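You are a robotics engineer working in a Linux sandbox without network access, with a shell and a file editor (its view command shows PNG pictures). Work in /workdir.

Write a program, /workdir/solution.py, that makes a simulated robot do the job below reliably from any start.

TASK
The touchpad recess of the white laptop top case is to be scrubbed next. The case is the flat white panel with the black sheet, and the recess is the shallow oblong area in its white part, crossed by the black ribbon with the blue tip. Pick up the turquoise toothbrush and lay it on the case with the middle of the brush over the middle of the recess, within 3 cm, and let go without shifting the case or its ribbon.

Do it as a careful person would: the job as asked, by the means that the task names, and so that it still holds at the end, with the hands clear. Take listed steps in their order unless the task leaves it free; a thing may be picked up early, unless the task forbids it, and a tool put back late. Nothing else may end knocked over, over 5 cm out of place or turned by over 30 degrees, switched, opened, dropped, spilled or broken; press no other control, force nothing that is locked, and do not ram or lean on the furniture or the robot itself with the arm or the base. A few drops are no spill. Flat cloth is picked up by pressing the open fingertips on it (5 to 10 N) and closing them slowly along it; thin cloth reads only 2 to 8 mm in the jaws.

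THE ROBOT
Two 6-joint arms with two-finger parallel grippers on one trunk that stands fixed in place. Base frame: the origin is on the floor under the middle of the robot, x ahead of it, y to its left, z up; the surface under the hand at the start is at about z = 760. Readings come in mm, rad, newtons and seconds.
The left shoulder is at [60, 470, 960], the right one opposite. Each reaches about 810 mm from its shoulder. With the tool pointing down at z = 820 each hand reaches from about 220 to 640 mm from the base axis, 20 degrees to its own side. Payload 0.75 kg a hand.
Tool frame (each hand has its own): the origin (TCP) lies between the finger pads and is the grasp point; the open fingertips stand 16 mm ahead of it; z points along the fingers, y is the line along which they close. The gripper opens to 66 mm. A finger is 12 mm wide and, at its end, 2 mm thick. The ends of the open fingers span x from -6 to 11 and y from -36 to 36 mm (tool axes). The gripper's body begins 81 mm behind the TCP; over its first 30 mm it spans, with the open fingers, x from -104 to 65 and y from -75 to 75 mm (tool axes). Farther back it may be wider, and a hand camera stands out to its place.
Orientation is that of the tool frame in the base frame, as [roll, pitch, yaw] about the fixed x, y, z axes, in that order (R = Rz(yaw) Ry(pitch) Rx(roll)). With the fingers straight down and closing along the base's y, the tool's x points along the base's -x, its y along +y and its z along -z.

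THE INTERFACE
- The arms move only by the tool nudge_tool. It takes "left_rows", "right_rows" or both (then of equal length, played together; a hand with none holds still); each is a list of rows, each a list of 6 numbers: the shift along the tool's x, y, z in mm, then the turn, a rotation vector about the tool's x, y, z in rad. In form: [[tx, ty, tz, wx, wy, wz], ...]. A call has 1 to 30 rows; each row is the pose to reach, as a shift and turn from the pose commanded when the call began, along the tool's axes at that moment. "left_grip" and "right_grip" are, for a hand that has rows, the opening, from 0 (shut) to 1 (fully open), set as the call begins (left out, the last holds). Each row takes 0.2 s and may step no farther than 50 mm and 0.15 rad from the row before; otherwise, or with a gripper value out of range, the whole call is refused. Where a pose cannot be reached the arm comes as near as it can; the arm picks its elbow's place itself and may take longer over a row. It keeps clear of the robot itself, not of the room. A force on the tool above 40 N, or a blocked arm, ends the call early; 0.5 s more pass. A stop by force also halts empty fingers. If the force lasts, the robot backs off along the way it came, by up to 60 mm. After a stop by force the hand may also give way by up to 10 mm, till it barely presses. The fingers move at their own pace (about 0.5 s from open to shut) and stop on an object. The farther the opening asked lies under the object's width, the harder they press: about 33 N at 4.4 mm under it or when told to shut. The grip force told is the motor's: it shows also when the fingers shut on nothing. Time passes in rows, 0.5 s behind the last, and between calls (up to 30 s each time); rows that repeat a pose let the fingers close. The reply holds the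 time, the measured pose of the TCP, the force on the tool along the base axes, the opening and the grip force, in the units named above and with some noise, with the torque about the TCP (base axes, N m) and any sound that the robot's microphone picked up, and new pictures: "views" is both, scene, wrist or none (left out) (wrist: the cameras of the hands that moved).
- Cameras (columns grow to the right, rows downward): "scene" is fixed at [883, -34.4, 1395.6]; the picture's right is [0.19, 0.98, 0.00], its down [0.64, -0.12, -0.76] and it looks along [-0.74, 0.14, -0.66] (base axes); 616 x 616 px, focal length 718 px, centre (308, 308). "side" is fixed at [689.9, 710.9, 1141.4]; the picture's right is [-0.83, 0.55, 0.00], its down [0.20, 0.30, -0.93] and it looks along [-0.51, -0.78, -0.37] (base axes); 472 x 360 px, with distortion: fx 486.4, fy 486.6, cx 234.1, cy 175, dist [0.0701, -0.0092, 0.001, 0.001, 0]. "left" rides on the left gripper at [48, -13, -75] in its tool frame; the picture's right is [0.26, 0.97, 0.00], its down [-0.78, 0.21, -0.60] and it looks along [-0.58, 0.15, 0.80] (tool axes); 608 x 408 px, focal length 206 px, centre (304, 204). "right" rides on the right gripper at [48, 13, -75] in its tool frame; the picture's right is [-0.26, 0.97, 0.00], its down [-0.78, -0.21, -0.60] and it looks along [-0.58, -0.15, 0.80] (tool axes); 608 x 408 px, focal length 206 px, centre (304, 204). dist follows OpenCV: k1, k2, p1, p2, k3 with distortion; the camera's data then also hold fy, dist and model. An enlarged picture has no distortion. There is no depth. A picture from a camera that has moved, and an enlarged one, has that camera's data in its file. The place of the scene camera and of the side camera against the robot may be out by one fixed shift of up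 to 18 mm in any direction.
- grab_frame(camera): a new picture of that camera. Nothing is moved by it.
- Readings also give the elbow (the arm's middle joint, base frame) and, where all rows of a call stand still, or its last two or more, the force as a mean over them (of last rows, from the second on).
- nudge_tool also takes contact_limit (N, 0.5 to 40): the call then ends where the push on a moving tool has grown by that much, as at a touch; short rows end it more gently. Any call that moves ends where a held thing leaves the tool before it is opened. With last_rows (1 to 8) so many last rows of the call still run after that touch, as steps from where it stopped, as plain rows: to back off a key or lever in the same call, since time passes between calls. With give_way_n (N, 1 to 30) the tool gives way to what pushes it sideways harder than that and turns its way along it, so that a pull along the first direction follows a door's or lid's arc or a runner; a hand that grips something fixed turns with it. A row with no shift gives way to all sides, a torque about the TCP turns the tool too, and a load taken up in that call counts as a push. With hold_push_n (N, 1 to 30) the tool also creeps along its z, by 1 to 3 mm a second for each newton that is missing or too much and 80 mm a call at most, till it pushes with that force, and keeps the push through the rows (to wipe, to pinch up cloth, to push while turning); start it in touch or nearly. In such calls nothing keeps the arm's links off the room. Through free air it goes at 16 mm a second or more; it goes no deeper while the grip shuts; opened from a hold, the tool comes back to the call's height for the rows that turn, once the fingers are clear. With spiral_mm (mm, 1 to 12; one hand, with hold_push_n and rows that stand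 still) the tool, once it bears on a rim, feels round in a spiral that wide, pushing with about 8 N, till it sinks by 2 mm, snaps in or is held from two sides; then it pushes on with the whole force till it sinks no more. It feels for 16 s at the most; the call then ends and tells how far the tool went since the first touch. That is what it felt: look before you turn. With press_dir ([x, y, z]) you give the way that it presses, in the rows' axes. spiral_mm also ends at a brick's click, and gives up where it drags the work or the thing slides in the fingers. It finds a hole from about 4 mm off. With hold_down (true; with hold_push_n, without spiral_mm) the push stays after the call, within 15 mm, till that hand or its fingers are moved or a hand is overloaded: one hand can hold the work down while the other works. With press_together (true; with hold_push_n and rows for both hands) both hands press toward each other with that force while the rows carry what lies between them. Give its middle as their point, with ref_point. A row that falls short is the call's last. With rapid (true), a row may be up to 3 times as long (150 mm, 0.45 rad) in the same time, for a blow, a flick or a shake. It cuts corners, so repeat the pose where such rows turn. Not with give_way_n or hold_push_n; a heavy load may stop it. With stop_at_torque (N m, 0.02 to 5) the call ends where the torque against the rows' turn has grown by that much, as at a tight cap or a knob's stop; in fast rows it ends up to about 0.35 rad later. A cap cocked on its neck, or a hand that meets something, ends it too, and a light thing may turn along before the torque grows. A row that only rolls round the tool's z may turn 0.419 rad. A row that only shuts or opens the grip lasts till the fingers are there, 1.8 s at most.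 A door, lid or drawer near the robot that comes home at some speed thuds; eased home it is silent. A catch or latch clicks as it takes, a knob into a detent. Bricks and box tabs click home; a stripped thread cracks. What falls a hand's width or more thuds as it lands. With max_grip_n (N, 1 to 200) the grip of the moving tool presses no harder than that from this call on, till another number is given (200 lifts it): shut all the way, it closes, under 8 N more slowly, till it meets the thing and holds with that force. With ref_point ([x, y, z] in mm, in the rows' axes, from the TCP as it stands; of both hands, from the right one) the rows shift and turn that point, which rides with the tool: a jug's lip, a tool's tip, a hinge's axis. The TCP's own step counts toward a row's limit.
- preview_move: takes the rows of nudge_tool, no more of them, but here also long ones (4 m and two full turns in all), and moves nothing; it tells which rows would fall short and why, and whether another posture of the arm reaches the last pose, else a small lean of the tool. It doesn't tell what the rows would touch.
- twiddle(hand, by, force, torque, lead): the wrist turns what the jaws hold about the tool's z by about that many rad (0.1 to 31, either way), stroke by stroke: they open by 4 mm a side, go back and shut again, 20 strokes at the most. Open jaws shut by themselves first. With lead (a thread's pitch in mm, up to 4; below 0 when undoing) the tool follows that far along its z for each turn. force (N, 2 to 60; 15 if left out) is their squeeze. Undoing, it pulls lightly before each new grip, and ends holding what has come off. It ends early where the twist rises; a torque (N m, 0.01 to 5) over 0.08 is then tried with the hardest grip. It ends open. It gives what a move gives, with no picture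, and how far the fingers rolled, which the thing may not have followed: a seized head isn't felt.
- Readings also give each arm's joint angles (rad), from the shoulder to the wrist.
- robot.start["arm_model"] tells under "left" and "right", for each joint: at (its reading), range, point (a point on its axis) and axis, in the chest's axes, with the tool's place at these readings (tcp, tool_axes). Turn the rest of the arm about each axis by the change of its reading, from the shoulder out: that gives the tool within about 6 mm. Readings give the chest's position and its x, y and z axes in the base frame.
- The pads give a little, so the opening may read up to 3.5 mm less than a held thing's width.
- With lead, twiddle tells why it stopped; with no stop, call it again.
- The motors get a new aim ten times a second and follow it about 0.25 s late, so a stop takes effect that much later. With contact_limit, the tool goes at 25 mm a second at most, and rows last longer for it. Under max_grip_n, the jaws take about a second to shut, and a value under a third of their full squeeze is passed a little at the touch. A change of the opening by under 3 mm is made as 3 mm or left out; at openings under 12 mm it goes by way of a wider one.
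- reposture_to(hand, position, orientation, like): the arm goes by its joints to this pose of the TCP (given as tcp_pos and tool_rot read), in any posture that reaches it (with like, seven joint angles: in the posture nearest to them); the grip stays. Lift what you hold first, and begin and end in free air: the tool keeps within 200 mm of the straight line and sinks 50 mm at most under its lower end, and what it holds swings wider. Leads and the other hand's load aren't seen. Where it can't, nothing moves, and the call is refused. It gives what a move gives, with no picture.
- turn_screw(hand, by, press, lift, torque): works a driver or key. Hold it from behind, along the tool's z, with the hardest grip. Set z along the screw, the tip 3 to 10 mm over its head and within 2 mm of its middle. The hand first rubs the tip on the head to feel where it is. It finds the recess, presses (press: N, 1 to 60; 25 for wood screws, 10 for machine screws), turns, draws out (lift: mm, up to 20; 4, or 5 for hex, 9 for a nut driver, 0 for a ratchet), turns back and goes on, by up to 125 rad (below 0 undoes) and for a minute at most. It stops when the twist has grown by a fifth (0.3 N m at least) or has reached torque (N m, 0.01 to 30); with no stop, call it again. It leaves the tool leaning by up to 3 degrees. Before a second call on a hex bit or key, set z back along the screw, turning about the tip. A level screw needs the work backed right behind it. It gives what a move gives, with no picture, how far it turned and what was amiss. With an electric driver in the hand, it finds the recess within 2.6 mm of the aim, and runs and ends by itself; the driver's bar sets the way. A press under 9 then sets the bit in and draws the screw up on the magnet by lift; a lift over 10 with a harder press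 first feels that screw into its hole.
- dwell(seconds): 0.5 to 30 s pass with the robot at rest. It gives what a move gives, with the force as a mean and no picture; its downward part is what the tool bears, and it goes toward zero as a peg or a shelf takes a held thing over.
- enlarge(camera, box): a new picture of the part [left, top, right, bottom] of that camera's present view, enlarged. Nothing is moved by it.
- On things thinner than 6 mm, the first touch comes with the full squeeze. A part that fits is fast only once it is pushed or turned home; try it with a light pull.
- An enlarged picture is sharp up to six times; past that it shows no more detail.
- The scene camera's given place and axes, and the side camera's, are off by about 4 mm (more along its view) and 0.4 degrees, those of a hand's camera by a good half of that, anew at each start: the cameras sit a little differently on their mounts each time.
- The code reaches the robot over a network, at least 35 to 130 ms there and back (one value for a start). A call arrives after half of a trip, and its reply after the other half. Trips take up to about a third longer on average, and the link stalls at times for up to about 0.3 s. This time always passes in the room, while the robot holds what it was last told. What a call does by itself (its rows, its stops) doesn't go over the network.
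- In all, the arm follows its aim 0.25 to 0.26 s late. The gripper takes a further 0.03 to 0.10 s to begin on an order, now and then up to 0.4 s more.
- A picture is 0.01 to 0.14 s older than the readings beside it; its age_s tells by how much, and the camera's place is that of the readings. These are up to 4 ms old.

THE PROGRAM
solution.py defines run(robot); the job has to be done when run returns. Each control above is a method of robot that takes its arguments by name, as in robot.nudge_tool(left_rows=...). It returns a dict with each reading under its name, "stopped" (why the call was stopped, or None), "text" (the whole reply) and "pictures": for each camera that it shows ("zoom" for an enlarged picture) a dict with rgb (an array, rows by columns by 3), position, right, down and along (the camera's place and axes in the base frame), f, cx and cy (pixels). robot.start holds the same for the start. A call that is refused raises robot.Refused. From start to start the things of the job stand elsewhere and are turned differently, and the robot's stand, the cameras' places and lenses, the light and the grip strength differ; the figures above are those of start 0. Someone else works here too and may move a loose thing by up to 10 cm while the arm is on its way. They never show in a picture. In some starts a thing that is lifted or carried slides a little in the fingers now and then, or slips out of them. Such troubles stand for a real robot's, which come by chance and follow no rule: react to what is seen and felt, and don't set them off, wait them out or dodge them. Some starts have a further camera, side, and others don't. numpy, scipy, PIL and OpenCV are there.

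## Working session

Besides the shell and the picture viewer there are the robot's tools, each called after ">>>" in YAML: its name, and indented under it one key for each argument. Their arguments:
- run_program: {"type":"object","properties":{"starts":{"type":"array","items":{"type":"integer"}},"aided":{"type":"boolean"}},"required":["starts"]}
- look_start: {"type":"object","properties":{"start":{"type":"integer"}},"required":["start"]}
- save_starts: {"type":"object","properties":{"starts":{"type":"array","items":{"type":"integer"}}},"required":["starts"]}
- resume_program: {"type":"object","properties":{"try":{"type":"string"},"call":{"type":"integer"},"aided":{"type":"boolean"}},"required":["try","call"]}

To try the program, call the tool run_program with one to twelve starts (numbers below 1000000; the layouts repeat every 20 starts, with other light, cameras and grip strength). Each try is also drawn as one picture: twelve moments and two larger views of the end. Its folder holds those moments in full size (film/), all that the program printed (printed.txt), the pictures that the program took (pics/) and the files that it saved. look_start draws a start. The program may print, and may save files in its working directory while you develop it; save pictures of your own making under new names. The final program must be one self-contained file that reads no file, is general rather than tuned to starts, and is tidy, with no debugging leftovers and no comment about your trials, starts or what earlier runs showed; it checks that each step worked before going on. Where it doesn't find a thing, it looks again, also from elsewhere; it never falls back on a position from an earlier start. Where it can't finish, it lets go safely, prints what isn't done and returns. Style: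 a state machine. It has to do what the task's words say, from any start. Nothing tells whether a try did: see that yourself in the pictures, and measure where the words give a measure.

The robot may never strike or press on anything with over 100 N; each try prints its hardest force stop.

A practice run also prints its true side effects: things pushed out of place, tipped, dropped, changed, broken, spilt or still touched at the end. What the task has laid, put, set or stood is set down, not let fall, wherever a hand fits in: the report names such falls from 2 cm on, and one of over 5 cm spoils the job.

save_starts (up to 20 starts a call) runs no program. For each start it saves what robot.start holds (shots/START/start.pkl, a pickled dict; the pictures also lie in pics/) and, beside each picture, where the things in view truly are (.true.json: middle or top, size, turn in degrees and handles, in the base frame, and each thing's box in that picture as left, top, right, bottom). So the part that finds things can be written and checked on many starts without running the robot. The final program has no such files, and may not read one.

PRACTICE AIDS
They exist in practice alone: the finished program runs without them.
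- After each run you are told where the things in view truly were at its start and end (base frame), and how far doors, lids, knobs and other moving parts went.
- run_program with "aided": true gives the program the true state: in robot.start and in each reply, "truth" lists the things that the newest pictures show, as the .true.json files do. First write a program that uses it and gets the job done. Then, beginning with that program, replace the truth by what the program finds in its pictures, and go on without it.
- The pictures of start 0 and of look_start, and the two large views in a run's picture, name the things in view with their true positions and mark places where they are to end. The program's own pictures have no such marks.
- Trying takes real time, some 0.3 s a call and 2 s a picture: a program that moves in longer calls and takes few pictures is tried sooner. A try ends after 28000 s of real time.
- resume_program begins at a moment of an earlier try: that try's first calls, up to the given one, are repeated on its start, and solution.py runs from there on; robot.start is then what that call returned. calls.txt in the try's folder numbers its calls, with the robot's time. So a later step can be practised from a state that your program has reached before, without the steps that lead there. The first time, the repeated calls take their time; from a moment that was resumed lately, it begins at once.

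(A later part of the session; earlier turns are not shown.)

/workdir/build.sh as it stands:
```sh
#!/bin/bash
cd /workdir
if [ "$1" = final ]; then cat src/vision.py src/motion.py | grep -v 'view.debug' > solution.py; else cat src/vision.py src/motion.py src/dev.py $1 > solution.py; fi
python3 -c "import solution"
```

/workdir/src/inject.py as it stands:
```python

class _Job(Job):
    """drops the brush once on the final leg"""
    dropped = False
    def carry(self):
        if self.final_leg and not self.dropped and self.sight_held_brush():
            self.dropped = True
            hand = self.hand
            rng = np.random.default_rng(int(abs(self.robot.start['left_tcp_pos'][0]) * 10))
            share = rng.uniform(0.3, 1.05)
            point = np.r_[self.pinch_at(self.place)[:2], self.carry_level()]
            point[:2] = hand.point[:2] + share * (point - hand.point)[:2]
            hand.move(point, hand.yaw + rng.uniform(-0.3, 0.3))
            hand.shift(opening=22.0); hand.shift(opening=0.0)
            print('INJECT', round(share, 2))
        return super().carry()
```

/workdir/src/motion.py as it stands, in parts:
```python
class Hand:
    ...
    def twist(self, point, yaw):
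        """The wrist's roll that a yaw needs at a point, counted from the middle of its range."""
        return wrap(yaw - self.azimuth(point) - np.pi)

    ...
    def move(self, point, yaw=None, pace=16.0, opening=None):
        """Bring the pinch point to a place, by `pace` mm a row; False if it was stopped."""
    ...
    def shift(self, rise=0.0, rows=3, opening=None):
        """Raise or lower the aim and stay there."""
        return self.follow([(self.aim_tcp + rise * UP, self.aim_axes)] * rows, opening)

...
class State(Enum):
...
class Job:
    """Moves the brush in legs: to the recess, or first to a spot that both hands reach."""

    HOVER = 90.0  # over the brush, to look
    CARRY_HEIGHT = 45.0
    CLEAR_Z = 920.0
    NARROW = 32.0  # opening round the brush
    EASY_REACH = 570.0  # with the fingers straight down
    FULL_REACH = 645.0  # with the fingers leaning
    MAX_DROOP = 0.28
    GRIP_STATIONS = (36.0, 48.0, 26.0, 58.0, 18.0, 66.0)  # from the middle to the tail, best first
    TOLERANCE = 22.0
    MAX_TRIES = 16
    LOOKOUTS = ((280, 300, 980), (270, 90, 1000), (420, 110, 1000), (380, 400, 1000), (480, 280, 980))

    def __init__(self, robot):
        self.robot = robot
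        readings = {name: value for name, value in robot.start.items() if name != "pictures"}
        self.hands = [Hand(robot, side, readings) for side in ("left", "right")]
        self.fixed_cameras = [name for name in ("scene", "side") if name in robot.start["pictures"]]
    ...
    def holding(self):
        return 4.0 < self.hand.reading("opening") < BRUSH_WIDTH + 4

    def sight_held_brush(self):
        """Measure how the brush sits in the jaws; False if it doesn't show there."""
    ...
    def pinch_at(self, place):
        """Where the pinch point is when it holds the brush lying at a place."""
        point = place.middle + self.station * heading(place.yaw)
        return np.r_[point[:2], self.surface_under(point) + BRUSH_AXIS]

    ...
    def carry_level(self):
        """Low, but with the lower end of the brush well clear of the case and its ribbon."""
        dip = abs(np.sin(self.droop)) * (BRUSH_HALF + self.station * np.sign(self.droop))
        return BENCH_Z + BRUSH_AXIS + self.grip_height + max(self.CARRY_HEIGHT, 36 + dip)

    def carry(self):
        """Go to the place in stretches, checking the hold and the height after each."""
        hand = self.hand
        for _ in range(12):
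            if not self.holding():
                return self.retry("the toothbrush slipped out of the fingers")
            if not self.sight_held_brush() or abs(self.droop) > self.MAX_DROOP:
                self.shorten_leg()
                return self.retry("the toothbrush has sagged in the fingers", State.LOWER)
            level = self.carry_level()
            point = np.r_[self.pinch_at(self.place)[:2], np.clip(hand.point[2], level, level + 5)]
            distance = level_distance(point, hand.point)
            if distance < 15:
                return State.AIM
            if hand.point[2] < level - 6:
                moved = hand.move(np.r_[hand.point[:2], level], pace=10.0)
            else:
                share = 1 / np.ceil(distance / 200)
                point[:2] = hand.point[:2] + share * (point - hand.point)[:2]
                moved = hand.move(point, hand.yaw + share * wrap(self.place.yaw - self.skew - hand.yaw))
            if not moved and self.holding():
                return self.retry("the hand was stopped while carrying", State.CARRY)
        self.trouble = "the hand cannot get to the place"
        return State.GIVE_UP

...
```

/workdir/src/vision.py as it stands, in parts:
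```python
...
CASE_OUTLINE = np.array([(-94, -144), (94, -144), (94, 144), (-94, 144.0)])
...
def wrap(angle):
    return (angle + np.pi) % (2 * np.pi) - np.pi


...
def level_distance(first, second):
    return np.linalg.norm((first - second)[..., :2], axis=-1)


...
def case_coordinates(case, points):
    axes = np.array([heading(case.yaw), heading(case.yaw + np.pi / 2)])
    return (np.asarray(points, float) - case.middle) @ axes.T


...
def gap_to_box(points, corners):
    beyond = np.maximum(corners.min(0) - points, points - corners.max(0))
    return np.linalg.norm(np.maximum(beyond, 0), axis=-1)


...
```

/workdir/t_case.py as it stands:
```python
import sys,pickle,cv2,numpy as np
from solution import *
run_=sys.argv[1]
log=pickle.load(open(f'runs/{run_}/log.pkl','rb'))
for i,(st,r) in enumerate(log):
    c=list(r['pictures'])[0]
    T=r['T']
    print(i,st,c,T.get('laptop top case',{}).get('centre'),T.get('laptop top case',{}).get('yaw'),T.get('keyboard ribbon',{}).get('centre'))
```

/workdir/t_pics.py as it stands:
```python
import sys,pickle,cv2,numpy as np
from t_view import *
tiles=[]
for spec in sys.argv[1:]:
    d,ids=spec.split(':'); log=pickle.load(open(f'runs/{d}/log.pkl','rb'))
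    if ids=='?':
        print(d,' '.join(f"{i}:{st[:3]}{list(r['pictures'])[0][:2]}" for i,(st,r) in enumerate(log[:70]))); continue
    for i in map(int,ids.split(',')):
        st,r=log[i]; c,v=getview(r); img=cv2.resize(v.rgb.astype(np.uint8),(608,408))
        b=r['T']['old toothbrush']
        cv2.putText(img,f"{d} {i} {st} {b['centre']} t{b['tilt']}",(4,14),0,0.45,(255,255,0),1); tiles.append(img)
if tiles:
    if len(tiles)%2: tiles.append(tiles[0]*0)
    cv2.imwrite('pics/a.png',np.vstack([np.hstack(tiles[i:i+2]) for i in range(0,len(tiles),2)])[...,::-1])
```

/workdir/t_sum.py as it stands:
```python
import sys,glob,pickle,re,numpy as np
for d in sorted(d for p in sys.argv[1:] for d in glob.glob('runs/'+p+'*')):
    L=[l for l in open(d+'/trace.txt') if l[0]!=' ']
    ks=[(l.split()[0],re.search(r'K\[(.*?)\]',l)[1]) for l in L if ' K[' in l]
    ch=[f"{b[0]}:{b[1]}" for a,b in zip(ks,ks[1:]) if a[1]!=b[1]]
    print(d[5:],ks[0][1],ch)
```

>>> run_program:
  starts: [13,3,32,35,38,39]
  aided: true

```text
start 13: the program ran to its end; ended at 158 s after 147 calls; force stops 0; side effects: none; picture: runs/012_start13/film.png
truly, at the start (base frame, mm): old toothbrush middle [288.0, 94.0, 768.0], turned -90.0 degrees; touchpad recess top [398.0, -121.0, 767.0], turned -90.0 degrees; keyboard ribbon middle [381.0, -116.0, 769.0], its own corners [[330.0, -104.0, 766.0], [330.0, -128.0, 766.0], [433.0, -128.0, 768.0], [433.0, -104.0, 768.0]], 100% lying open; laptop top case middle [446.0, -99.0, 767.0], turned -90.0 degrees; laptop fan middle [549.0, -348.0, 772.0], turned to -0.0 degrees (shut 0.0, open 360.0); touchpad bracket middle [598.0, 102.0, 762.0], turned -94.0 degrees; hard drive middle [604.0, -382.0, 778.0], turned -78.0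 degrees; opened laptop middle [567.0, -443.0, 769.0], turned -100.0 degrees; red precision screwdriver middle [691.0, -171.0, 769.0], turned 86.0 degrees; screw tray middle [663.0, 310.0, 776.0], turned -109.0 degrees; orange precision screwdriver middle [709.0, -226.0, 768.0], turned 99.0 degrees; laptop lid middle [689.0, -465.0, 866.0], turned to 108.5 degrees (shut 0.0, open 130.0); card reader middle [707.0, -368.0, 767.0], turned -100.0 degrees; woven work mat middle [723.0, -50.0, 761.0], turned -92.0 degrees; memory module middle [790.0, 270.0, 868.0], turned -93.0 degrees; pink pry tool middle [769.0, 245.0, 774.0], turned -90.0 degrees
truly, at the end (base frame, mm): old toothbrush middle [403.0, -114.0, 774.0], turned -90.0 degrees; touchpad recess top [398.0, -122.0, 767.0], turned -90.0 degrees; keyboard ribbon middle [381.0, -116.0, 768.0], its own corners [[330.0, -104.0, 769.0], [330.0, -128.0, 769.0], [433.0, -128.0, 768.0], [433.0, -104.0, 768.0]], 100% lying open; laptop top case middle [446.0, -99.0, 767.0], turned -90.0 degrees; laptop fan middle [549.0, -348.0, 772.0], turned to -0.0 degrees (shut 0.0, open 360.0); opened laptop middle [567.0, -443.0, 769.0], turned -100.0 degrees; hard drive middle [604.0, -382.0, 778.0], turned -78.0 degrees; touchpad bracket middle [598.0, 102.0, 762.0], turned -94.0 degrees
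truly, parts that move: laptop fan turns from 0 (shut) to 360 (open) degrees: -0 at the start, -0 to -0 on the way, -0 at the end; laptop lid turns from 0 (shut) to 130 (open) degrees: 108.5 at the start, 108.5 to 108.5 on the way, 108.5 at the end; top tower drawer slides from 0 (shut) to 95 (open) mm: 0 at the start, 0 to 0 on the way, 0 at the end; fourth tower drawer slides from 0 (shut) to 95 (open) mm: 0 at the start, 0 to 0 on the way, 0 at the end
INJECT 0.82
Trying again: the toothbrush slipped out of the fingers.
The brush's middle lies 8 mm from the middle of the recess.
The brush's middle lies 8 mm from the middle of the recess.
Done: the toothbrush lies over the touchpad recess, and the hands are clear.

start 3: the program ran to its end; ended at 167 s after 148 calls; force stops 0; side effects: none; picture: runs/012_start3/film.png
truly, at the start (base frame, mm): old toothbrush middle [378.0, 271.0, 768.0], turned -90.0 degrees; touchpad recess top [448.0, -121.0, 767.0], turned -90.0 degrees; keyboard ribbon middle [431.0, -116.0, 769.0], its own corners [[380.0, -104.0, 766.0], [380.0, -128.0, 766.0], [483.0, -128.0, 768.0], [483.0, -104.0, 768.0]], 100% lying open; laptop top case middle [496.0, -99.0, 767.0], turned -90.0 degrees; touchpad bracket middle [648.0, 102.0, 762.0], turned -94.0 degrees; screw tray middle [713.0, 310.0, 776.0], turned -109.0 degrees
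truly, at the end (base frame, mm): old toothbrush middle [467.0, -134.0, 774.0], turned -86.0 degrees; touchpad recess top [469.0, -127.0, 767.0], turned -87.0 degrees; keyboard ribbon middle [452.0, -123.0, 768.0], its own corners [[400.0, -113.0, 769.0], [401.0, -137.0, 769.0], [504.0, -132.0, 768.0], [503.0, -108.0, 768.0]], 100% lying open; laptop top case middle [515.0, -103.0, 767.0], turned -87.0 degrees; laptop fan middle [599.0, -348.0, 772.0], turned to -0.0 degrees (shut 0.0, open 360.0); opened laptop middle [617.0, -443.0, 769.0], turned -100.0 degrees; hard drive middle [654.0, -382.0, 778.0], turned -78.0 degrees
truly, parts that move: laptop fan turns from 0 (shut) to 360 (open) degrees: -0 at the start, -0 to -0 on the way, -0 at the end
INJECT 0.68
Trying again: the toothbrush slipped out of the fingers.
The brush's middle lies 8 mm from the middle of the recess.
The brush's middle lies 7 mm from the middle of the recess.
Done: the toothbrush lies over the touchpad recess, and the hands are clear.

start 32: the program ran to its end; ended at 146 s after 144 calls; force stops 0; side effects: none; picture: runs/012_start32/film.png
truly, at the start (base frame, mm): old toothbrush middle [340.0, 265.0, 768.0], turned -90.0 degrees; touchpad recess top [398.0, -121.0, 767.0], turned -90.0 degrees; keyboard ribbon middle [381.0, -116.0, 769.0], its own corners [[330.0, -104.0, 766.0], [330.0, -128.0, 766.0], [433.0, -128.0, 768.0], [433.0, -104.0, 768.0]], 100% lying open; laptop top case middle [446.0, -99.0, 767.0], turned -90.0 degrees; touchpad bracket middle [598.0, 102.0, 762.0], turned -94.0 degrees; screw tray middle [663.0, 310.0, 776.0], turned -109.0 degrees; woven work mat middle [723.0, -50.0, 761.0], turned -92.0 degrees; red precision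 screwdriver middle [691.0, -171.0, 769.0], turned 86.0 degrees
truly, at the end (base frame, mm): old toothbrush middle [403.0, -120.0, 774.0], turned -89.0 degrees; touchpad recess top [398.0, -121.0, 767.0], turned -90.0 degrees; keyboard ribbon middle [382.0, -116.0, 768.0], its own corners [[330.0, -104.0, 768.0], [330.0, -128.0, 768.0], [433.0, -128.0, 768.0], [433.0, -104.0, 768.0]], 100% lying open; laptop top case middle [446.0, -99.0, 767.0], turned -90.0 degrees; laptop fan middle [549.0, -348.0, 772.0], turned to -0.0 degrees (shut 0.0, open 360.0); opened laptop middle [567.0, -443.0, 769.0], turned -100.0 degrees; hard drive middle [604.0, -382.0, 778.0], turned -78.0 degrees; touchpad bracket middle [598.0, 102.0, 762.0], turned -94.0 degrees
truly, parts that move: laptop fan turns from 0 (shut) to 360 (open) degrees: -0 at the start, -0 to -0 on the way, -0 at the end; laptop lid turns from 0 (shut) to 130 (open) degrees: 108.5 at the start, 108.5 to 108.5 on the way, 108.5 at the end
INJECT 0.99
Trying again: the toothbrush slipped out of the fingers.
The brush's middle lies 5 mm from the middle of the recess.
The brush's middle lies 4 mm from the middle of the recess.
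Done: the toothbrush lies over the touchpad recess, and the hands are clear.

start 35: the program ran to its end; ended at 245 s after 227 calls; force stops 0; side effects: none; picture: runs/012_start35/film.png
truly, at the start (base frame, mm): old toothbrush middle [404.0, 302.0, 768.0], turned -90.0 degrees; touchpad recess top [448.0, -71.0, 767.0], turned -90.0 degrees; keyboard ribbon middle [431.0, -66.0, 769.0], its own corners [[380.0, -54.0, 766.0], [380.0, -78.0, 766.0], [483.0, -78.0, 768.0], [483.0, -54.0, 768.0]], 100% lying open; laptop top case middle [496.0, -49.0, 767.0], turned -90.0 degrees; laptop fan middle [599.0, -298.0, 772.0], turned to -0.0 degrees (shut 0.0, open 360.0); touchpad bracket middle [648.0, 152.0, 762.0], turned -94.0 degrees; screw tray middle [713.0, 360.0, 776.0], turned -109.0 degrees
truly, at the end (base frame, mm): old toothbrush middle [455.0, -68.0, 774.0], turned -89.0 degrees; touchpad recess top [448.0, -71.0, 767.0], turned -90.0 degrees; keyboard ribbon middle [431.0, -66.0, 768.0], its own corners [[380.0, -54.0, 769.0], [380.0, -78.0, 769.0], [483.0, -78.0, 768.0], [483.0, -54.0, 768.0]], 100% lying open; laptop fan middle [599.0, -298.0, 772.0], turned to -0.0 degrees (shut 0.0, open 360.0); laptop top case middle [496.0, -49.0, 767.0], turned -90.0 degrees; opened laptop middle [617.0, -393.0, 769.0], turned -100.0 degrees; hard drive middle [654.0, -332.0, 778.0], turned -78.0 degrees
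truly, parts that move: laptop fan turns from 0 (shut) to 360 (open) degrees: -0 at the start, -0 to -0 on the way, -0 at the end
The left hand was stopped: stopped in row 7 (left hand): the held thing left the tool; the commanded pose is now the measured one
Trying again: the toothbrush slipped out of the fingers.
Trying again: the toothbrush is not where it was.
INJECT 0.33
Trying again: the toothbrush slipped out of the fingers.
The right hand was stopped: stopped in row 9 (right hand): the held thing left the tool; the commanded pose is now the measured one
Trying again: the toothbrush slipped out of the fingers.
The brush's middle lies 6 mm from the middle of the recess.
The brush's middle lies 6 mm from the middle of the recess.
Done: the toothbrush lies over the touchpad recess, and the hands are clear.

start 38: the program ran to its end; ended at 203 s after 192 calls; force stops 0; side effects: none; picture: runs/012_start38/film.png
truly, at the start (base frame, mm): old toothbrush middle [452.0, 175.0, 768.0], turned -90.0 degrees; touchpad recess top [398.0, -121.0, 767.0], turned -90.0 degrees; keyboard ribbon middle [381.0, -116.0, 769.0], its own corners [[330.0, -104.0, 766.0], [330.0, -128.0, 766.0], [433.0, -128.0, 768.0], [433.0, -104.0, 768.0]], 100% lying open; laptop top case middle [446.0, -99.0, 767.0], turned -90.0 degrees; touchpad bracket middle [598.0, 102.0, 762.0], turned -94.0 degrees; screw tray middle [663.0, 310.0, 776.0], turned -109.0 degrees; buzzer disc middle [704.0, 266.0, 765.0], turned -91.0 degrees; coin cell middle [691.0, 373.0, 766.0], turned -90.0 degrees; memory module middle [790.0, 270.0, 868.0], turned -93.0 degrees; top tower drawer middle [815.0, 265.0, 967.0], slid to 0.0 (shut 0.0, open 95.0); laptop fan middle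 [549.0, -348.0, 772.0], turned to -0.0 degrees (shut 0.0, open 360.0); antistatic wrap middle [822.0, 231.0, 993.0], its own corners [[770.0, 320.0, 1005.0], [733.0, 187.0, 961.0], [872.0, 169.0, 933.0], [908.0, 293.0, 995.0]], 70% lying open; fourth tower drawer middle [815.0, 263.0, 920.0], slid to 0.0 (shut 0.0, open 95.0); memory module middle [815.0, 270.0, 915.0], turned -85.0 degrees; drawer tower middle [815.0, 262.0, 881.0], turned -90.0 degrees; pink pry tool middle [769.0, 245.0, 774.0], turned -90.0 degrees
truly, at the end (base frame, mm): old toothbrush middle [400.0, -122.0, 771.0], turned -91.0 degrees; touchpad recess top [398.0, -121.0, 767.0], turned -90.0 degrees; keyboard ribbon middle [381.0, -116.0, 769.0], its own corners [[330.0, -104.0, 766.0], [330.0, -128.0, 766.0], [433.0, -128.0, 768.0], [433.0, -104.0, 768.0]], 100% lying open; laptop top case middle [445.0, -99.0, 767.0], turned -90.0 degrees; laptop fan middle [549.0, -348.0, 772.0], turned to -0.0 degrees (shut 0.0, open 360.0); opened laptop middle [567.0, -443.0, 769.0], turned -100.0 degrees; hard drive middle [604.0, -382.0, 778.0], turned -78.0 degrees; screw tray middle [663.0, 310.0, 776.0], turned -109.0 degrees; touchpad bracket middle [598.0, 102.0, 762.0], turned -94.0 degrees
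truly, parts that move: top tower drawer slides from 0 (shut) to 95 (open) mm: 0 at the start, 0 to 0 on the way, 0 at the end; laptop fan turns from 0 (shut) to 360 (open) degrees: -0 at the start, -0 to -0 on the way, -0 at the end; fourth tower drawer slides from 0 (shut) to 95 (open) mm: 0 at the start, 0 to 0 on the way, 0 at the end; second tower drawer slides from 0 (shut) to 95 (open) mm: 56 at the start, 56 to 56 on the way, 56 at the end; third tower drawer slides from 0 (shut) to 95 (open) mm: 0 at the start, 0 to 0 on the way, 0 at the end; bottom tower drawer slides from 0 (shut) to 95 (open) mm: 0 at the start, 0 to 0 on the way, 0 at the end
The right hand was stopped: stopped in row 7 (right hand): the held thing left the tool; the commanded pose is now the measured one
Trying again: the toothbrush slipped out of the fingers.
INJECT 0.56
Trying again: the toothbrush slipped out of the fingers.
The brush's middle lies 2 mm from the middle of the recess.
The brush's middle lies 2 mm from the middle of the recess.
Done: the toothbrush lies over the touchpad recess, and the hands are clear.

start 39: the program ran to its end; ended at 151 s after 139 calls; force stops 0; side effects: none; picture: runs/012_start39/film.png
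truly, at the start (base frame, mm): old toothbrush middle [473.0, 205.0, 768.0], turned -90.0 degrees; touchpad recess top [448.0, -171.0, 767.0], turned -90.0 degrees; keyboard ribbon middle [431.0, -166.0, 769.0], its own corners [[380.0, -154.0, 766.0], [380.0, -178.0, 766.0], [483.0, -178.0, 768.0], [483.0, -154.0, 768.0]], 100% lying open; laptop top case middle [496.0, -149.0, 767.0], turned -90.0 degrees; touchpad bracket middle [648.0, 52.0, 762.0], turned -94.0 degrees; screw tray middle [713.0, 260.0, 776.0], turned -109.0 degrees
truly, at the end (base frame, mm): old toothbrush middle [448.0, -169.0, 774.0], turned -90.0 degrees; touchpad recess top [448.0, -171.0, 767.0], turned -90.0 degrees; keyboard ribbon middle [432.0, -166.0, 768.0], its own corners [[380.0, -154.0, 768.0], [380.0, -178.0, 768.0], [483.0, -178.0, 768.0], [483.0, -154.0, 768.0]], 100% lying open; laptop top case middle [496.0, -149.0, 767.0], turned -90.0 degrees; laptop fan middle [599.0, -398.0, 772.0], turned to -0.0 degrees (shut 0.0, open 360.0); opened laptop middle [617.0, -493.0, 769.0], turned -100.0 degrees; hard drive middle [654.0, -432.0, 778.0], turned -78.0 degrees
truly, parts that move: laptop fan turns from 0 (shut) to 360 (open) degrees: -0 at the start, -0 to -0 on the way, -0 at the end; third tower drawer slides from 0 (shut) to 95 (open) mm: 0 at the start, 0 to 0 on the way, 0 at the end; fourth tower drawer slides from 0 (shut) to 95 (open) mm: 0 at the start, 0 to 0 on the way, 0 at the end; second tower drawer slides from 0 (shut) to 95 (open) mm: 56 at the start, 56 to 56 on the way, 56 at the end; bottom tower drawer slides from 0 (shut) to 95 (open) mm: 0 at the start, 0 to 0 on the way, 0 at the end; top tower drawer slides from 0 (shut) to 95 (open) mm: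 0 at the start, 0 to 0 on the way, 0 at the end
INJECT 0.58
Trying again: the toothbrush slipped out of the fingers.
The brush's middle lies 3 mm from the middle of the recess.
The brush's middle lies 3 mm from the middle of the recess.
Done: the toothbrush lies over the touchpad recess, and the hands are clear.
```

```bash
cd /workdir && python3 t_sum.py 012; grep -v '^  ' runs/012_start3/trace.txt | sed -n '/^SURVEY>APPROACH r/,$p' | grep -v -E '^(WITHDRAW|RELEASE|CLEAR|FINISH)'; echo; grep -v '^  ' runs/012_start38/trace.txt | sed -n '/^SURVEY>APPROACH r/,$p' | grep -v -E '^(WITHDRAW|RELEASE|CLEAR|FINISH)';  python3 t_pics.py 012_start3:? 012_start38:?
```

```text
012_start13 446, -99 []
012_start3 496, -99 ['GRIP>CARRY:506, -88', 'AIM>LOWER:512, -105', 'LOWER>RELEASE:516, -102', 'RELEASE>WITHDRAW:515, -103']
012_start32 446, -99 []
012_start35 496, -49 ['GRIP>CARRY:495, -49', 'LOWER>RELEASE:496, -49']
012_start38 446, -99 ['GRIP>CARRY:445, -99']
012_start39 496, -149 []
SURVEY>APPROACH r t59 pt[ 285 -296  984] tilt[5 1] B[334 -28]89 m0.99 C[ 457 -123  770]-0 m0.94 P[ 457 -123]90 |true [327, -29, 768] -91 0 K[496, -99] R[380, -104, 766]
APPROACH>ALIGN r t69 pt[334   4 853] tilt[4 1] C[ 449 -128  767]-0 m0.94 |true [327, -29, 768] -91 0
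ALIGN>GRIP r t74 pt[331  -1 774] tilt[4 1] B[331 -38]88 m0.99 |true [327, -29, 768] -91 0
GRIP>CARRY r t93 pt[331   0 818] tilt[4 1] s37 dr0/6 sk-1 gh6.7 o14.3 |true [330, -25, 797] -92 21 K[496, -99] R[380, -104, 766]
CARRY>WITHDRAW r t99 pt[416 -60 850] tilt[4 1] s32 dr20/6 sk-1 gh6.7 o0.0 |true [417, -78, 774] -85 0
SURVEY>APPROACH r t100 pt[416 -60 853] tilt[5 2] B[420 -84]95 m0.98 C[ 457 -122  769]-0 m0.85 P[ 457 -115]90 |true [417, -78, 774] -85 0 K[496, -99] R[380, -104, 772]
APPROACH>ALIGN r t103 pt[418 -58 866] tilt[5 2] C[ 452 -127  768]0 m0.92 |true [417, -78, 774] -85 0
ALIGN>GRIP r t108 pt[420 -34 785] tilt[5 2] B[420 -86]95 m0.98 |true [417, -78, 774] -85 0
GRIP>CARRY r t136 pt[420 -32 818] tilt[5 2] s51 dr0/3 sk1 gh2.6 o17.0 |true [422, -74, 821] -87 3 K[506, -88] R[395, -102, 816]
CARRY>AIM r t138 pt[457 -64 819] tilt[5 2] s47 dr0/3 sk-1 gh2.6 o14.9 |true [456, -104, 820] -90 3
AIM>LOWER r t138 pt[457 -65 819] tilt[5 0] C[ 469 -139  767]3 m0.96 P[ 469 -139]93 |true [456, -104, 820] -90 3 K[512, -105] R[397, -116, 766]
LOWER>RELEASE r t152 pt[465 -93 773] tilt[3 1] s47 dr0/3 sk-1 gh2.6 o14.9 |true [467, -132, 775] -86 1 K[516, -102] R[400, -113, 769]
SURVEY>CLEAR r t158 pt[465 -93 855] tilt[4 2] B[ 475 -136]94 m0.97 C[ 472 -134  767]3 m0.90 P[ 469 -137]93 |true [467, -134, 774] -86 5 K[515, -103] R[400, -113, 769]
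SURVEY>FINISH r t165 pt[ 285 -297  998] tilt[4 2] B[ 475 -135]94 m0.97 C[ 477 -129  769]2 m0.95 P[ 469 -137]93 |true [467, -134, 774] -86 5 K[515, -103] R[400, -113, 769]

SURVEY>APPROACH r t66 pt[ 286 -297  984] tilt[4 1] B[257 -42]89 m0.99 C[ 387 -120  768]-0 m0.96 P[ 387 -120]90 |true [269, -43, 768] -91 0 K[446, -99] R[330, -104, 766]
APPROACH>ALIGN r t76 pt[255 -11 853] tilt[3 0] C[ 404 -124  767]2 m0.93 |true [269, -43, 768] -91 0
ALIGN>GRIP r t82 pt[275 -11 772] tilt[3 0] B[273 -47]89 m0.98 |true [269, -43, 768] -91 0
GRIP>CARRY r t100 pt[275 -12 812] tilt[3 0] s35 dr0/3 sk-2 gh3.2 o0.0 |true [266, -37, 767] -88 90 K[446, -99] R[330, -104, 766]
CARRY>WITHDRAW r t100 pt[275 -12 812] tilt[3 0] s35 dr0/3 sk-2 gh3.2 o0.0 |true [266, -37, 767] -88 90
SURVEY>APPROACH r t102 pt[275 -10 854] tilt[3 0] B[255 -34]93 m0.96 C[ 387 -120  768]-0 m0.97 P[ 387 -120]90 |true [266, -37, 767] -88 90 K[446, -99] R[330, -104, 766]
APPROACH>ALIGN r t105 pt[255   2 860] tilt[3 0] C[ 402 -122  767]2 m0.94 |true [266, -37, 767] -88 90
ALIGN>GRIP r t110 pt[272  -7 774] tilt[3 0] B[273 -42]93 m0.97 |true [266, -37, 767] -88 90
GRIP>CARRY r t130 pt[272 -10 813] tilt[3 0] s31 dr0/-3 sk-0 gh3.8 o7.2 |true [268, -36, 793] -89 90 K[446, -99] R[330, -104, 766]
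CARRY>WITHDRAW r t136 pt[335 -50 852] tilt[3 0] s29 dr23/-3 sk-0 gh3.8 o0.0 |true [353, -70, 769] -109 176
SURVEY>APPROACH r t138 pt[336 -49 854] tilt[3 1] B[356 -73]73 m0.96 C[ 387 -120  768]-0 m0.95 P[ 387 -120]90 |true [353, -70, 769] -109 176 K[446, -99] R[332, -104, 761]
APPROACH>ALIGN r t141 pt[368 -31 860] tilt[3 1] C[ 405 -123  767]2 m0.92 |true [353, -70, 769] -109 176
ALIGN>GRIP r t146 pt[377 -15 782] tilt[3 1] B[356 -79]73 m0.95 |true [353, -70, 769] -109 176
GRIP>CARRY r t169 pt[376 -15 813] tilt[3 1] s60 dr0/-0 sk-0 gh4.2 o12.3 |true [354, -70, 809] -109 174 K[445, -99] R[330, -104, 766]
CARRY>AIM r t171 pt[386 -56 820] tilt[3 1] s60 dr-3/-0 sk-0 gh4.2 o12.3 |true [383, -114, 815] -91 174
AIM>LOWER r t171 pt[386 -56 820] tilt[3 0] C[ 402 -124  765]1 m0.97 P[ 402 -124]91 |true [383, -114, 815] -91 174 K[445, -99] R[330, -104, 766]
LOWER>RELEASE r t188 pt[402 -64 776] tilt[3 0] s61 dr0/-0 sk-0 gh4.2 o12.2 |true [400, -122, 771] -90 177 K[445, -99] R[330, -104, 766]
SURVEY>CLEAR r t194 pt[403 -63 854] tilt[3 2] B[ 387 -121]88 m0.96 C[ 387 -120  768]0 m0.91 P[ 401 -124]91 |true [400, -122, 771] -91 176 K[445, -99] R[330, -104, 766]
SURVEY>FINISH r t202 pt[ 286 -296  998] tilt[4 1] B[ 387 -122]88 m0.96 C[ 387 -120  768]-0 m0.96 P[ 401 -124]91 |true [400, -122, 771] -91 176 K[445, -99] R[330, -104, 766]
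012_start3 0:SURsc 1:SURsi 2:SURle 3:SURri 4:APPle 5:ALIle 6:ALIle 7:GRIle 8:GRIle 9:GRIle 10:CARle 11:CARle 12:CARle 13:LOWle 14:SURsc 15:SURsi 16:SURle 17:SURri 18:APPri 19:ALIri 20:ALIri 21:GRIri 22:GRIri 23:GRIri 24:CARri 25:SURsc 26:SURsi 27:SURle 28:SURri 29:APPri 30:ALIri 31:ALIri 32:GRIri 33:GRIri 34:GRIri 35:CARri 36:CARri 37:LOWri 38:SURsc 39:SURsi 40:SURle 41:SURri 42:SURsc 43:SURsi 44:SURle 45:SURri
012_start38 0:SURsc 1:SURsi 2:SURle 3:SURri 4:APPle 5:ALIle 6:ALIle 7:GRIle 8:GRIle 9:GRIle 10:CARle 11:CARle 12:CARle 13:LOWle 14:SURsc 15:SURsi 16:SURle 17:SURri 18:APPri 19:ALIri 20:ALIri 21:GRIri 22:GRIri 23:GRIri 24:CARri 25:SURsc 26:SURsi 27:SURle 28:SURri 29:APPri 30:ALIri 31:ALIri 32:GRIri 33:GRIri 34:GRIri 35:CARri 36:SURsc 37:SURsi 38:SURle 39:SURri 40:APPri 41:ALIri 42:ALIri 43:GRIri 44:GRIri 45:GRIri 46:CARri 47:CARri 48:LOWri 49:SURsc 50:SURsi 51:SURle 52:SURri 53:SURsc 54:SURsi 55:SURle 56:SURri
```

```bash
cd /workdir && python3 t_pics.py 012_start3:29,32,33,34,35,36; awk '/APPROACH>ALIGN r t103/,/CARRY>AIM r t138/' runs/012_start3/trace.txt; python3 t_case.py 012_start3 | sed -n '30,39p'
```

```text
APPROACH>ALIGN r t103 pt[418 -58 866] tilt[5 2] C[ 452 -127  768]0 m0.92 |true [417, -78, 774] -85 0
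  ALIGN    r t105.1 at [415.  -41.8 825.6] r556 lag -0.8 4.6 F [-17.7, -19.5, 1.2] o 65.9 
  ALIGN    r t106.9 at [416.6 -37.2 808.3] r561 lag -0.4 4.9 F [-17.3, -21.0, 2.0] o 31.9 
  ALIGN    r t108.5 at [419.5 -33.8 796. ] r565 lag 4.6 9.9 F [5.6, 4.6, 5.2] o 31.9 
ALIGN>GRIP r t108 pt[420 -34 785] tilt[5 2] B[420 -86]95 m0.98 |true [417, -78, 774] -85 0
  GRIP     r t109.9 at [419.4 -34.2 793.6] r565 lag 4.3 9.5 F [5.4, 5.4, 5.2] o 31.9 
  GRIP     r t111.1 at [418.7 -34.7 791.2] r564 lag 3.4 9.1 F [-0.8, -0.5, 5.0] o 31.9 
  GRIP     r t112.3 at [418.6 -34.5 788.7] r564 lag 3.5 8.6 F [-0.3, -0.4, 3.9] o 31.9 
  GRIP     r t113.6 at [418.6 -34.5 786.5] r564 lag 3.5 8.4 F [-2.3, -3.1, 4.7] o 31.9 
  GRIP     r t114.8 at [418.7 -34.5 785.6] r564 lag 3.6 9.5 F [-1.6, -1.6, 3.8] o 31.9 
  GRIP     r t116.0 at [418.8 -34.3 782.9] r564 lag 3.8 8.8 F [-0.2, -0.8, 5.8] o 31.9 
  GRIP     r t117.3 at [418.9 -34.3 782.8] r564 lag 3.9 10.7 F [-4.1, -5.0, 6.8] o 31.7 
  GRIP     r t118.5 at [419.2 -34.  782.7] r565 lag 4.3 12.6 F [-6.2, -7.5, 9.4] o 31.7 
  GRIP     r t119.3 at [419.2 -34.  782.8] r565 lag 4.3 5.9 F [0.2, 0.2, 3.7] o 31.7 
  GRIP     r t120.1 at [419.  -34.1 783. ] r565 lag 2.5 1.1 F [-4.3, -4.5, 0.8] o 32.1 
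  GRIP     r t121.0 at [418.6 -34.4 783.1] r564 lag 1.4 -0.8 F [4.5, 5.5, 0.1] o 31.9 
  GRIP     r t121.8 at [418.4 -34.6 783.1] r564 lag 0.5 -2.8 F [-5.7, -7.6, -1.3] o 31.9 
  GRIP     r t122.6 at [418.3 -34.9 783.5] r564 lag -0.4 -4.4 F [3.1, 1.3, -1.2] o 31.9 
  GRIP     r t123.5 at [418.3 -34.9 783.5] r564 lag -1.0 -6.4 F [4.4, 5.2, -3.1] o 31.9 
  GRIP     r t124.3 at [418.5 -34.8 783.6] r564 lag -1.4 -8.3 F [14.3, 15.7, -1.7] o 31.9 
  GRIP     r t125.1 at [418.5 -34.8 783.7] r564 lag -2.0 -10.2 F [6.9, 8.2, -4.9] o 31.9 
  GRIP     r t125.9 at [417.6 -34.7 783.8] r563 lag -3.1 -12.1 F [9.5, 11.4, -4.2] o 31.9 
  GRIP     r t126.8 at [417.8 -34.5 784. ] r564 lag -3.4 -13.9 F [7.6, 8.8, -4.7] o 31.9 
  GRIP     r t133.4 at [417.9 -34.1 785.6] r564 lag -3.0 -12.3 F [6.9, 8.2, -5.4] o 17.0 
  GRIP     r t135.5 at [419.8 -32.2 829.4] r567 lag -3.5 -14.2 F [-10.0, -11.7, -7.6] o 17.0 
GRIP>CARRY r t136 pt[420 -32 818] tilt[5 2] s51 dr0/3 sk1 gh2.6 o17.0 |true [422, -74, 821] -87 3 K[506, -88] R[395, -102, 816]
  CARRY    r t137.6 at [456.9 -64.3 830.2] r567 lag -2.1 -12.6 F [19.8, 20.6, 0.5] o 14.9 
CARRY>AIM r t138 pt[457 -64 819] tilt[5 2] s47 dr0/3 sk-1 gh2.6 o14.9 |true [456, -104, 820] -90 3
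29 APPROACH right [496.0, -99.0, 767.0] -90.0 [431.0, -116.0, 768.0]
30 ALIGN right [496.0, -99.0, 767.0] -90.0 [431.0, -116.0, 768.0]
31 ALIGN right [496.0, -99.0, 767.0] -90.0 [431.0, -116.0, 768.0]
32 GRIP right [496.0, -99.0, 767.0] -90.0 [431.0, -116.0, 768.0]
33 GRIP right [495.0, -99.0, 767.0] -90.0 [431.0, -116.0, 768.0]
34 GRIP right [507.0, -89.0, 767.0] -85.0 [444.0, -111.0, 769.0]
35 CARRY right [506.0, -88.0, 789.0] -85.0 [446.0, -110.0, 806.0]
36 CARRY right [512.0, -105.0, 767.0] -87.0 [449.0, -125.0, 769.0]
37 LOWER right [512.0, -105.0, 767.0] -87.0 [449.0, -125.0, 769.0]
38 SURVEY scene [515.0, -103.0, 767.0] -87.0 [452.0, -123.0, 768.0]
```

View /workdir/pics/a.png

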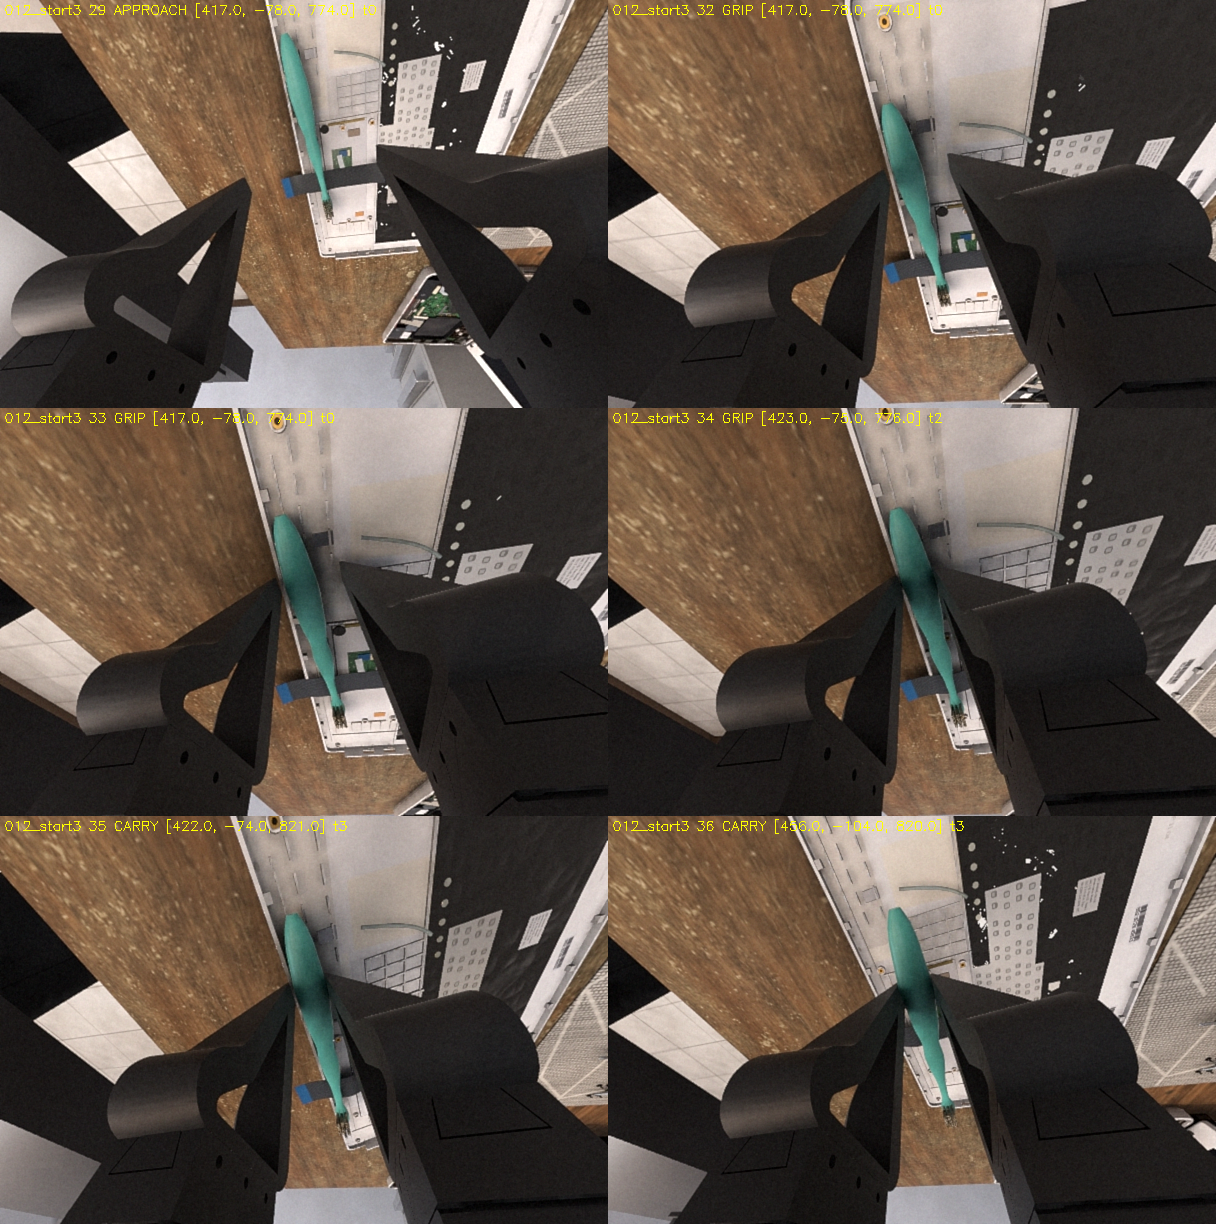

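```bash
cd /workdir && python3 - <<'E'
p='src/motion.py'; s=open(p).read()
def rep(a,b):
    global s
    assert s.count(a)==1,(s.count(a),a)
    s=s.replace(a,b)
rep('''    MAX_DROOP = 0.28
''','''    MAX_DROOP = 0.28
    SLANT = 1.3  # of the brush to the case's rim while it is carried over it
''')
rep('''            level = self.carry_level()
            point = np.r_[self.pinch_at(self.place)[:2], np.clip(hand.point[2], level, level + 5)]
            distance = level_distance(point, hand.point)
            if distance < 15:
                return State.AIM
            if hand.point[2] < level - 6:
                moved = hand.move(np.r_[hand.point[:2], level], pace=10.0)
            else:
                share = 1 / np.ceil(distance / 200)
                point[:2] = hand.point[:2] + share * (point - hand.point)[:2]
                moved = hand.move(point, hand.yaw + share * wrap(self.place.yaw - self.skew - hand.yaw))
''','''            if (level_distance(self.pinch_at(self.place), hand.point) < 15
                    and abs(wrap(self.place.yaw - self.skew - hand.yaw)) < 0.3):
                return State.AIM
            level = self.carry_level()
            if hand.point[2] < level - 6:
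                moved = hand.move(np.r_[hand.point[:2], level], pace=10.0)
            else:
                point, yaw = self.next_stop()
                moved = hand.move(np.r_[point[:2], np.clip(hand.point[2], level, level + 5)], yaw)
''')
rep('''    def carry(self):
''','''    def next_stop(self):
        """The end of the next stretch, and the hand's yaw there.

        The brush goes over the rim crosswise: lying along the rim, it would leave no room for a finger.
        """
        hand = self.hand
        end, yaw = self.pinch_at(self.place), self.place.yaw - self.skew
        way = np.linspace(hand.point, end, 80)
        gaps = gap_to_box(case_coordinates(self.case, way), CASE_OUTLINE)
        if gaps[0] > 20 and gaps[-1] == 0:
            end = way[np.argmin(gaps)]
            yaw -= np.sign(hand.twist(end, yaw)) * self.SLANT
        share = 1 / (1 + level_distance(end, hand.point) // 200)
        return hand.point + share * (end - hand.point), hand.yaw + share * wrap(yaw - hand.yaw)

    def carry(self):
''')
rep("GRIP_STATIONS = (36.0, 48.0, 26.0, 58.0, 18.0, 66.0)","GRIP_STATIONS = (36.0, 48.0, 26.0, 58.0, 16.0, 66.0, 4.0)")
open(p,'w').write(s)
open('src/inject.py','w').write('''
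class _Job(Job):
    """drops the brush once on the final leg"""
    dropped = False
    def carry(self):
        if self.final_leg and not self.dropped and self.sight_held_brush() and abs(self.droop) < 0.2:
            self.dropped = True
            hand = self.hand
            rng = np.random.default_rng(int(abs(self.robot.start['left_tcp_pos'][0]) * 10))
            share = rng.uniform(0.45, 1.55)
            for part in (min(share, 1), share - 1):
                if part > 0:
                    point, yaw = self.next_stop()
                    point = hand.point + part * (point - hand.point); point[2] = self.carry_level()
                    hand.move(point, hand.yaw + part * wrap(yaw - hand.yaw))
            if self.holding():
                hand.shift(opening=22.0); hand.shift(opening=0.0)
                print('INJECT', round(share, 2))
        return super().carry()
''')
E
./build.sh src/inject.py
```

```text
(no output)
```

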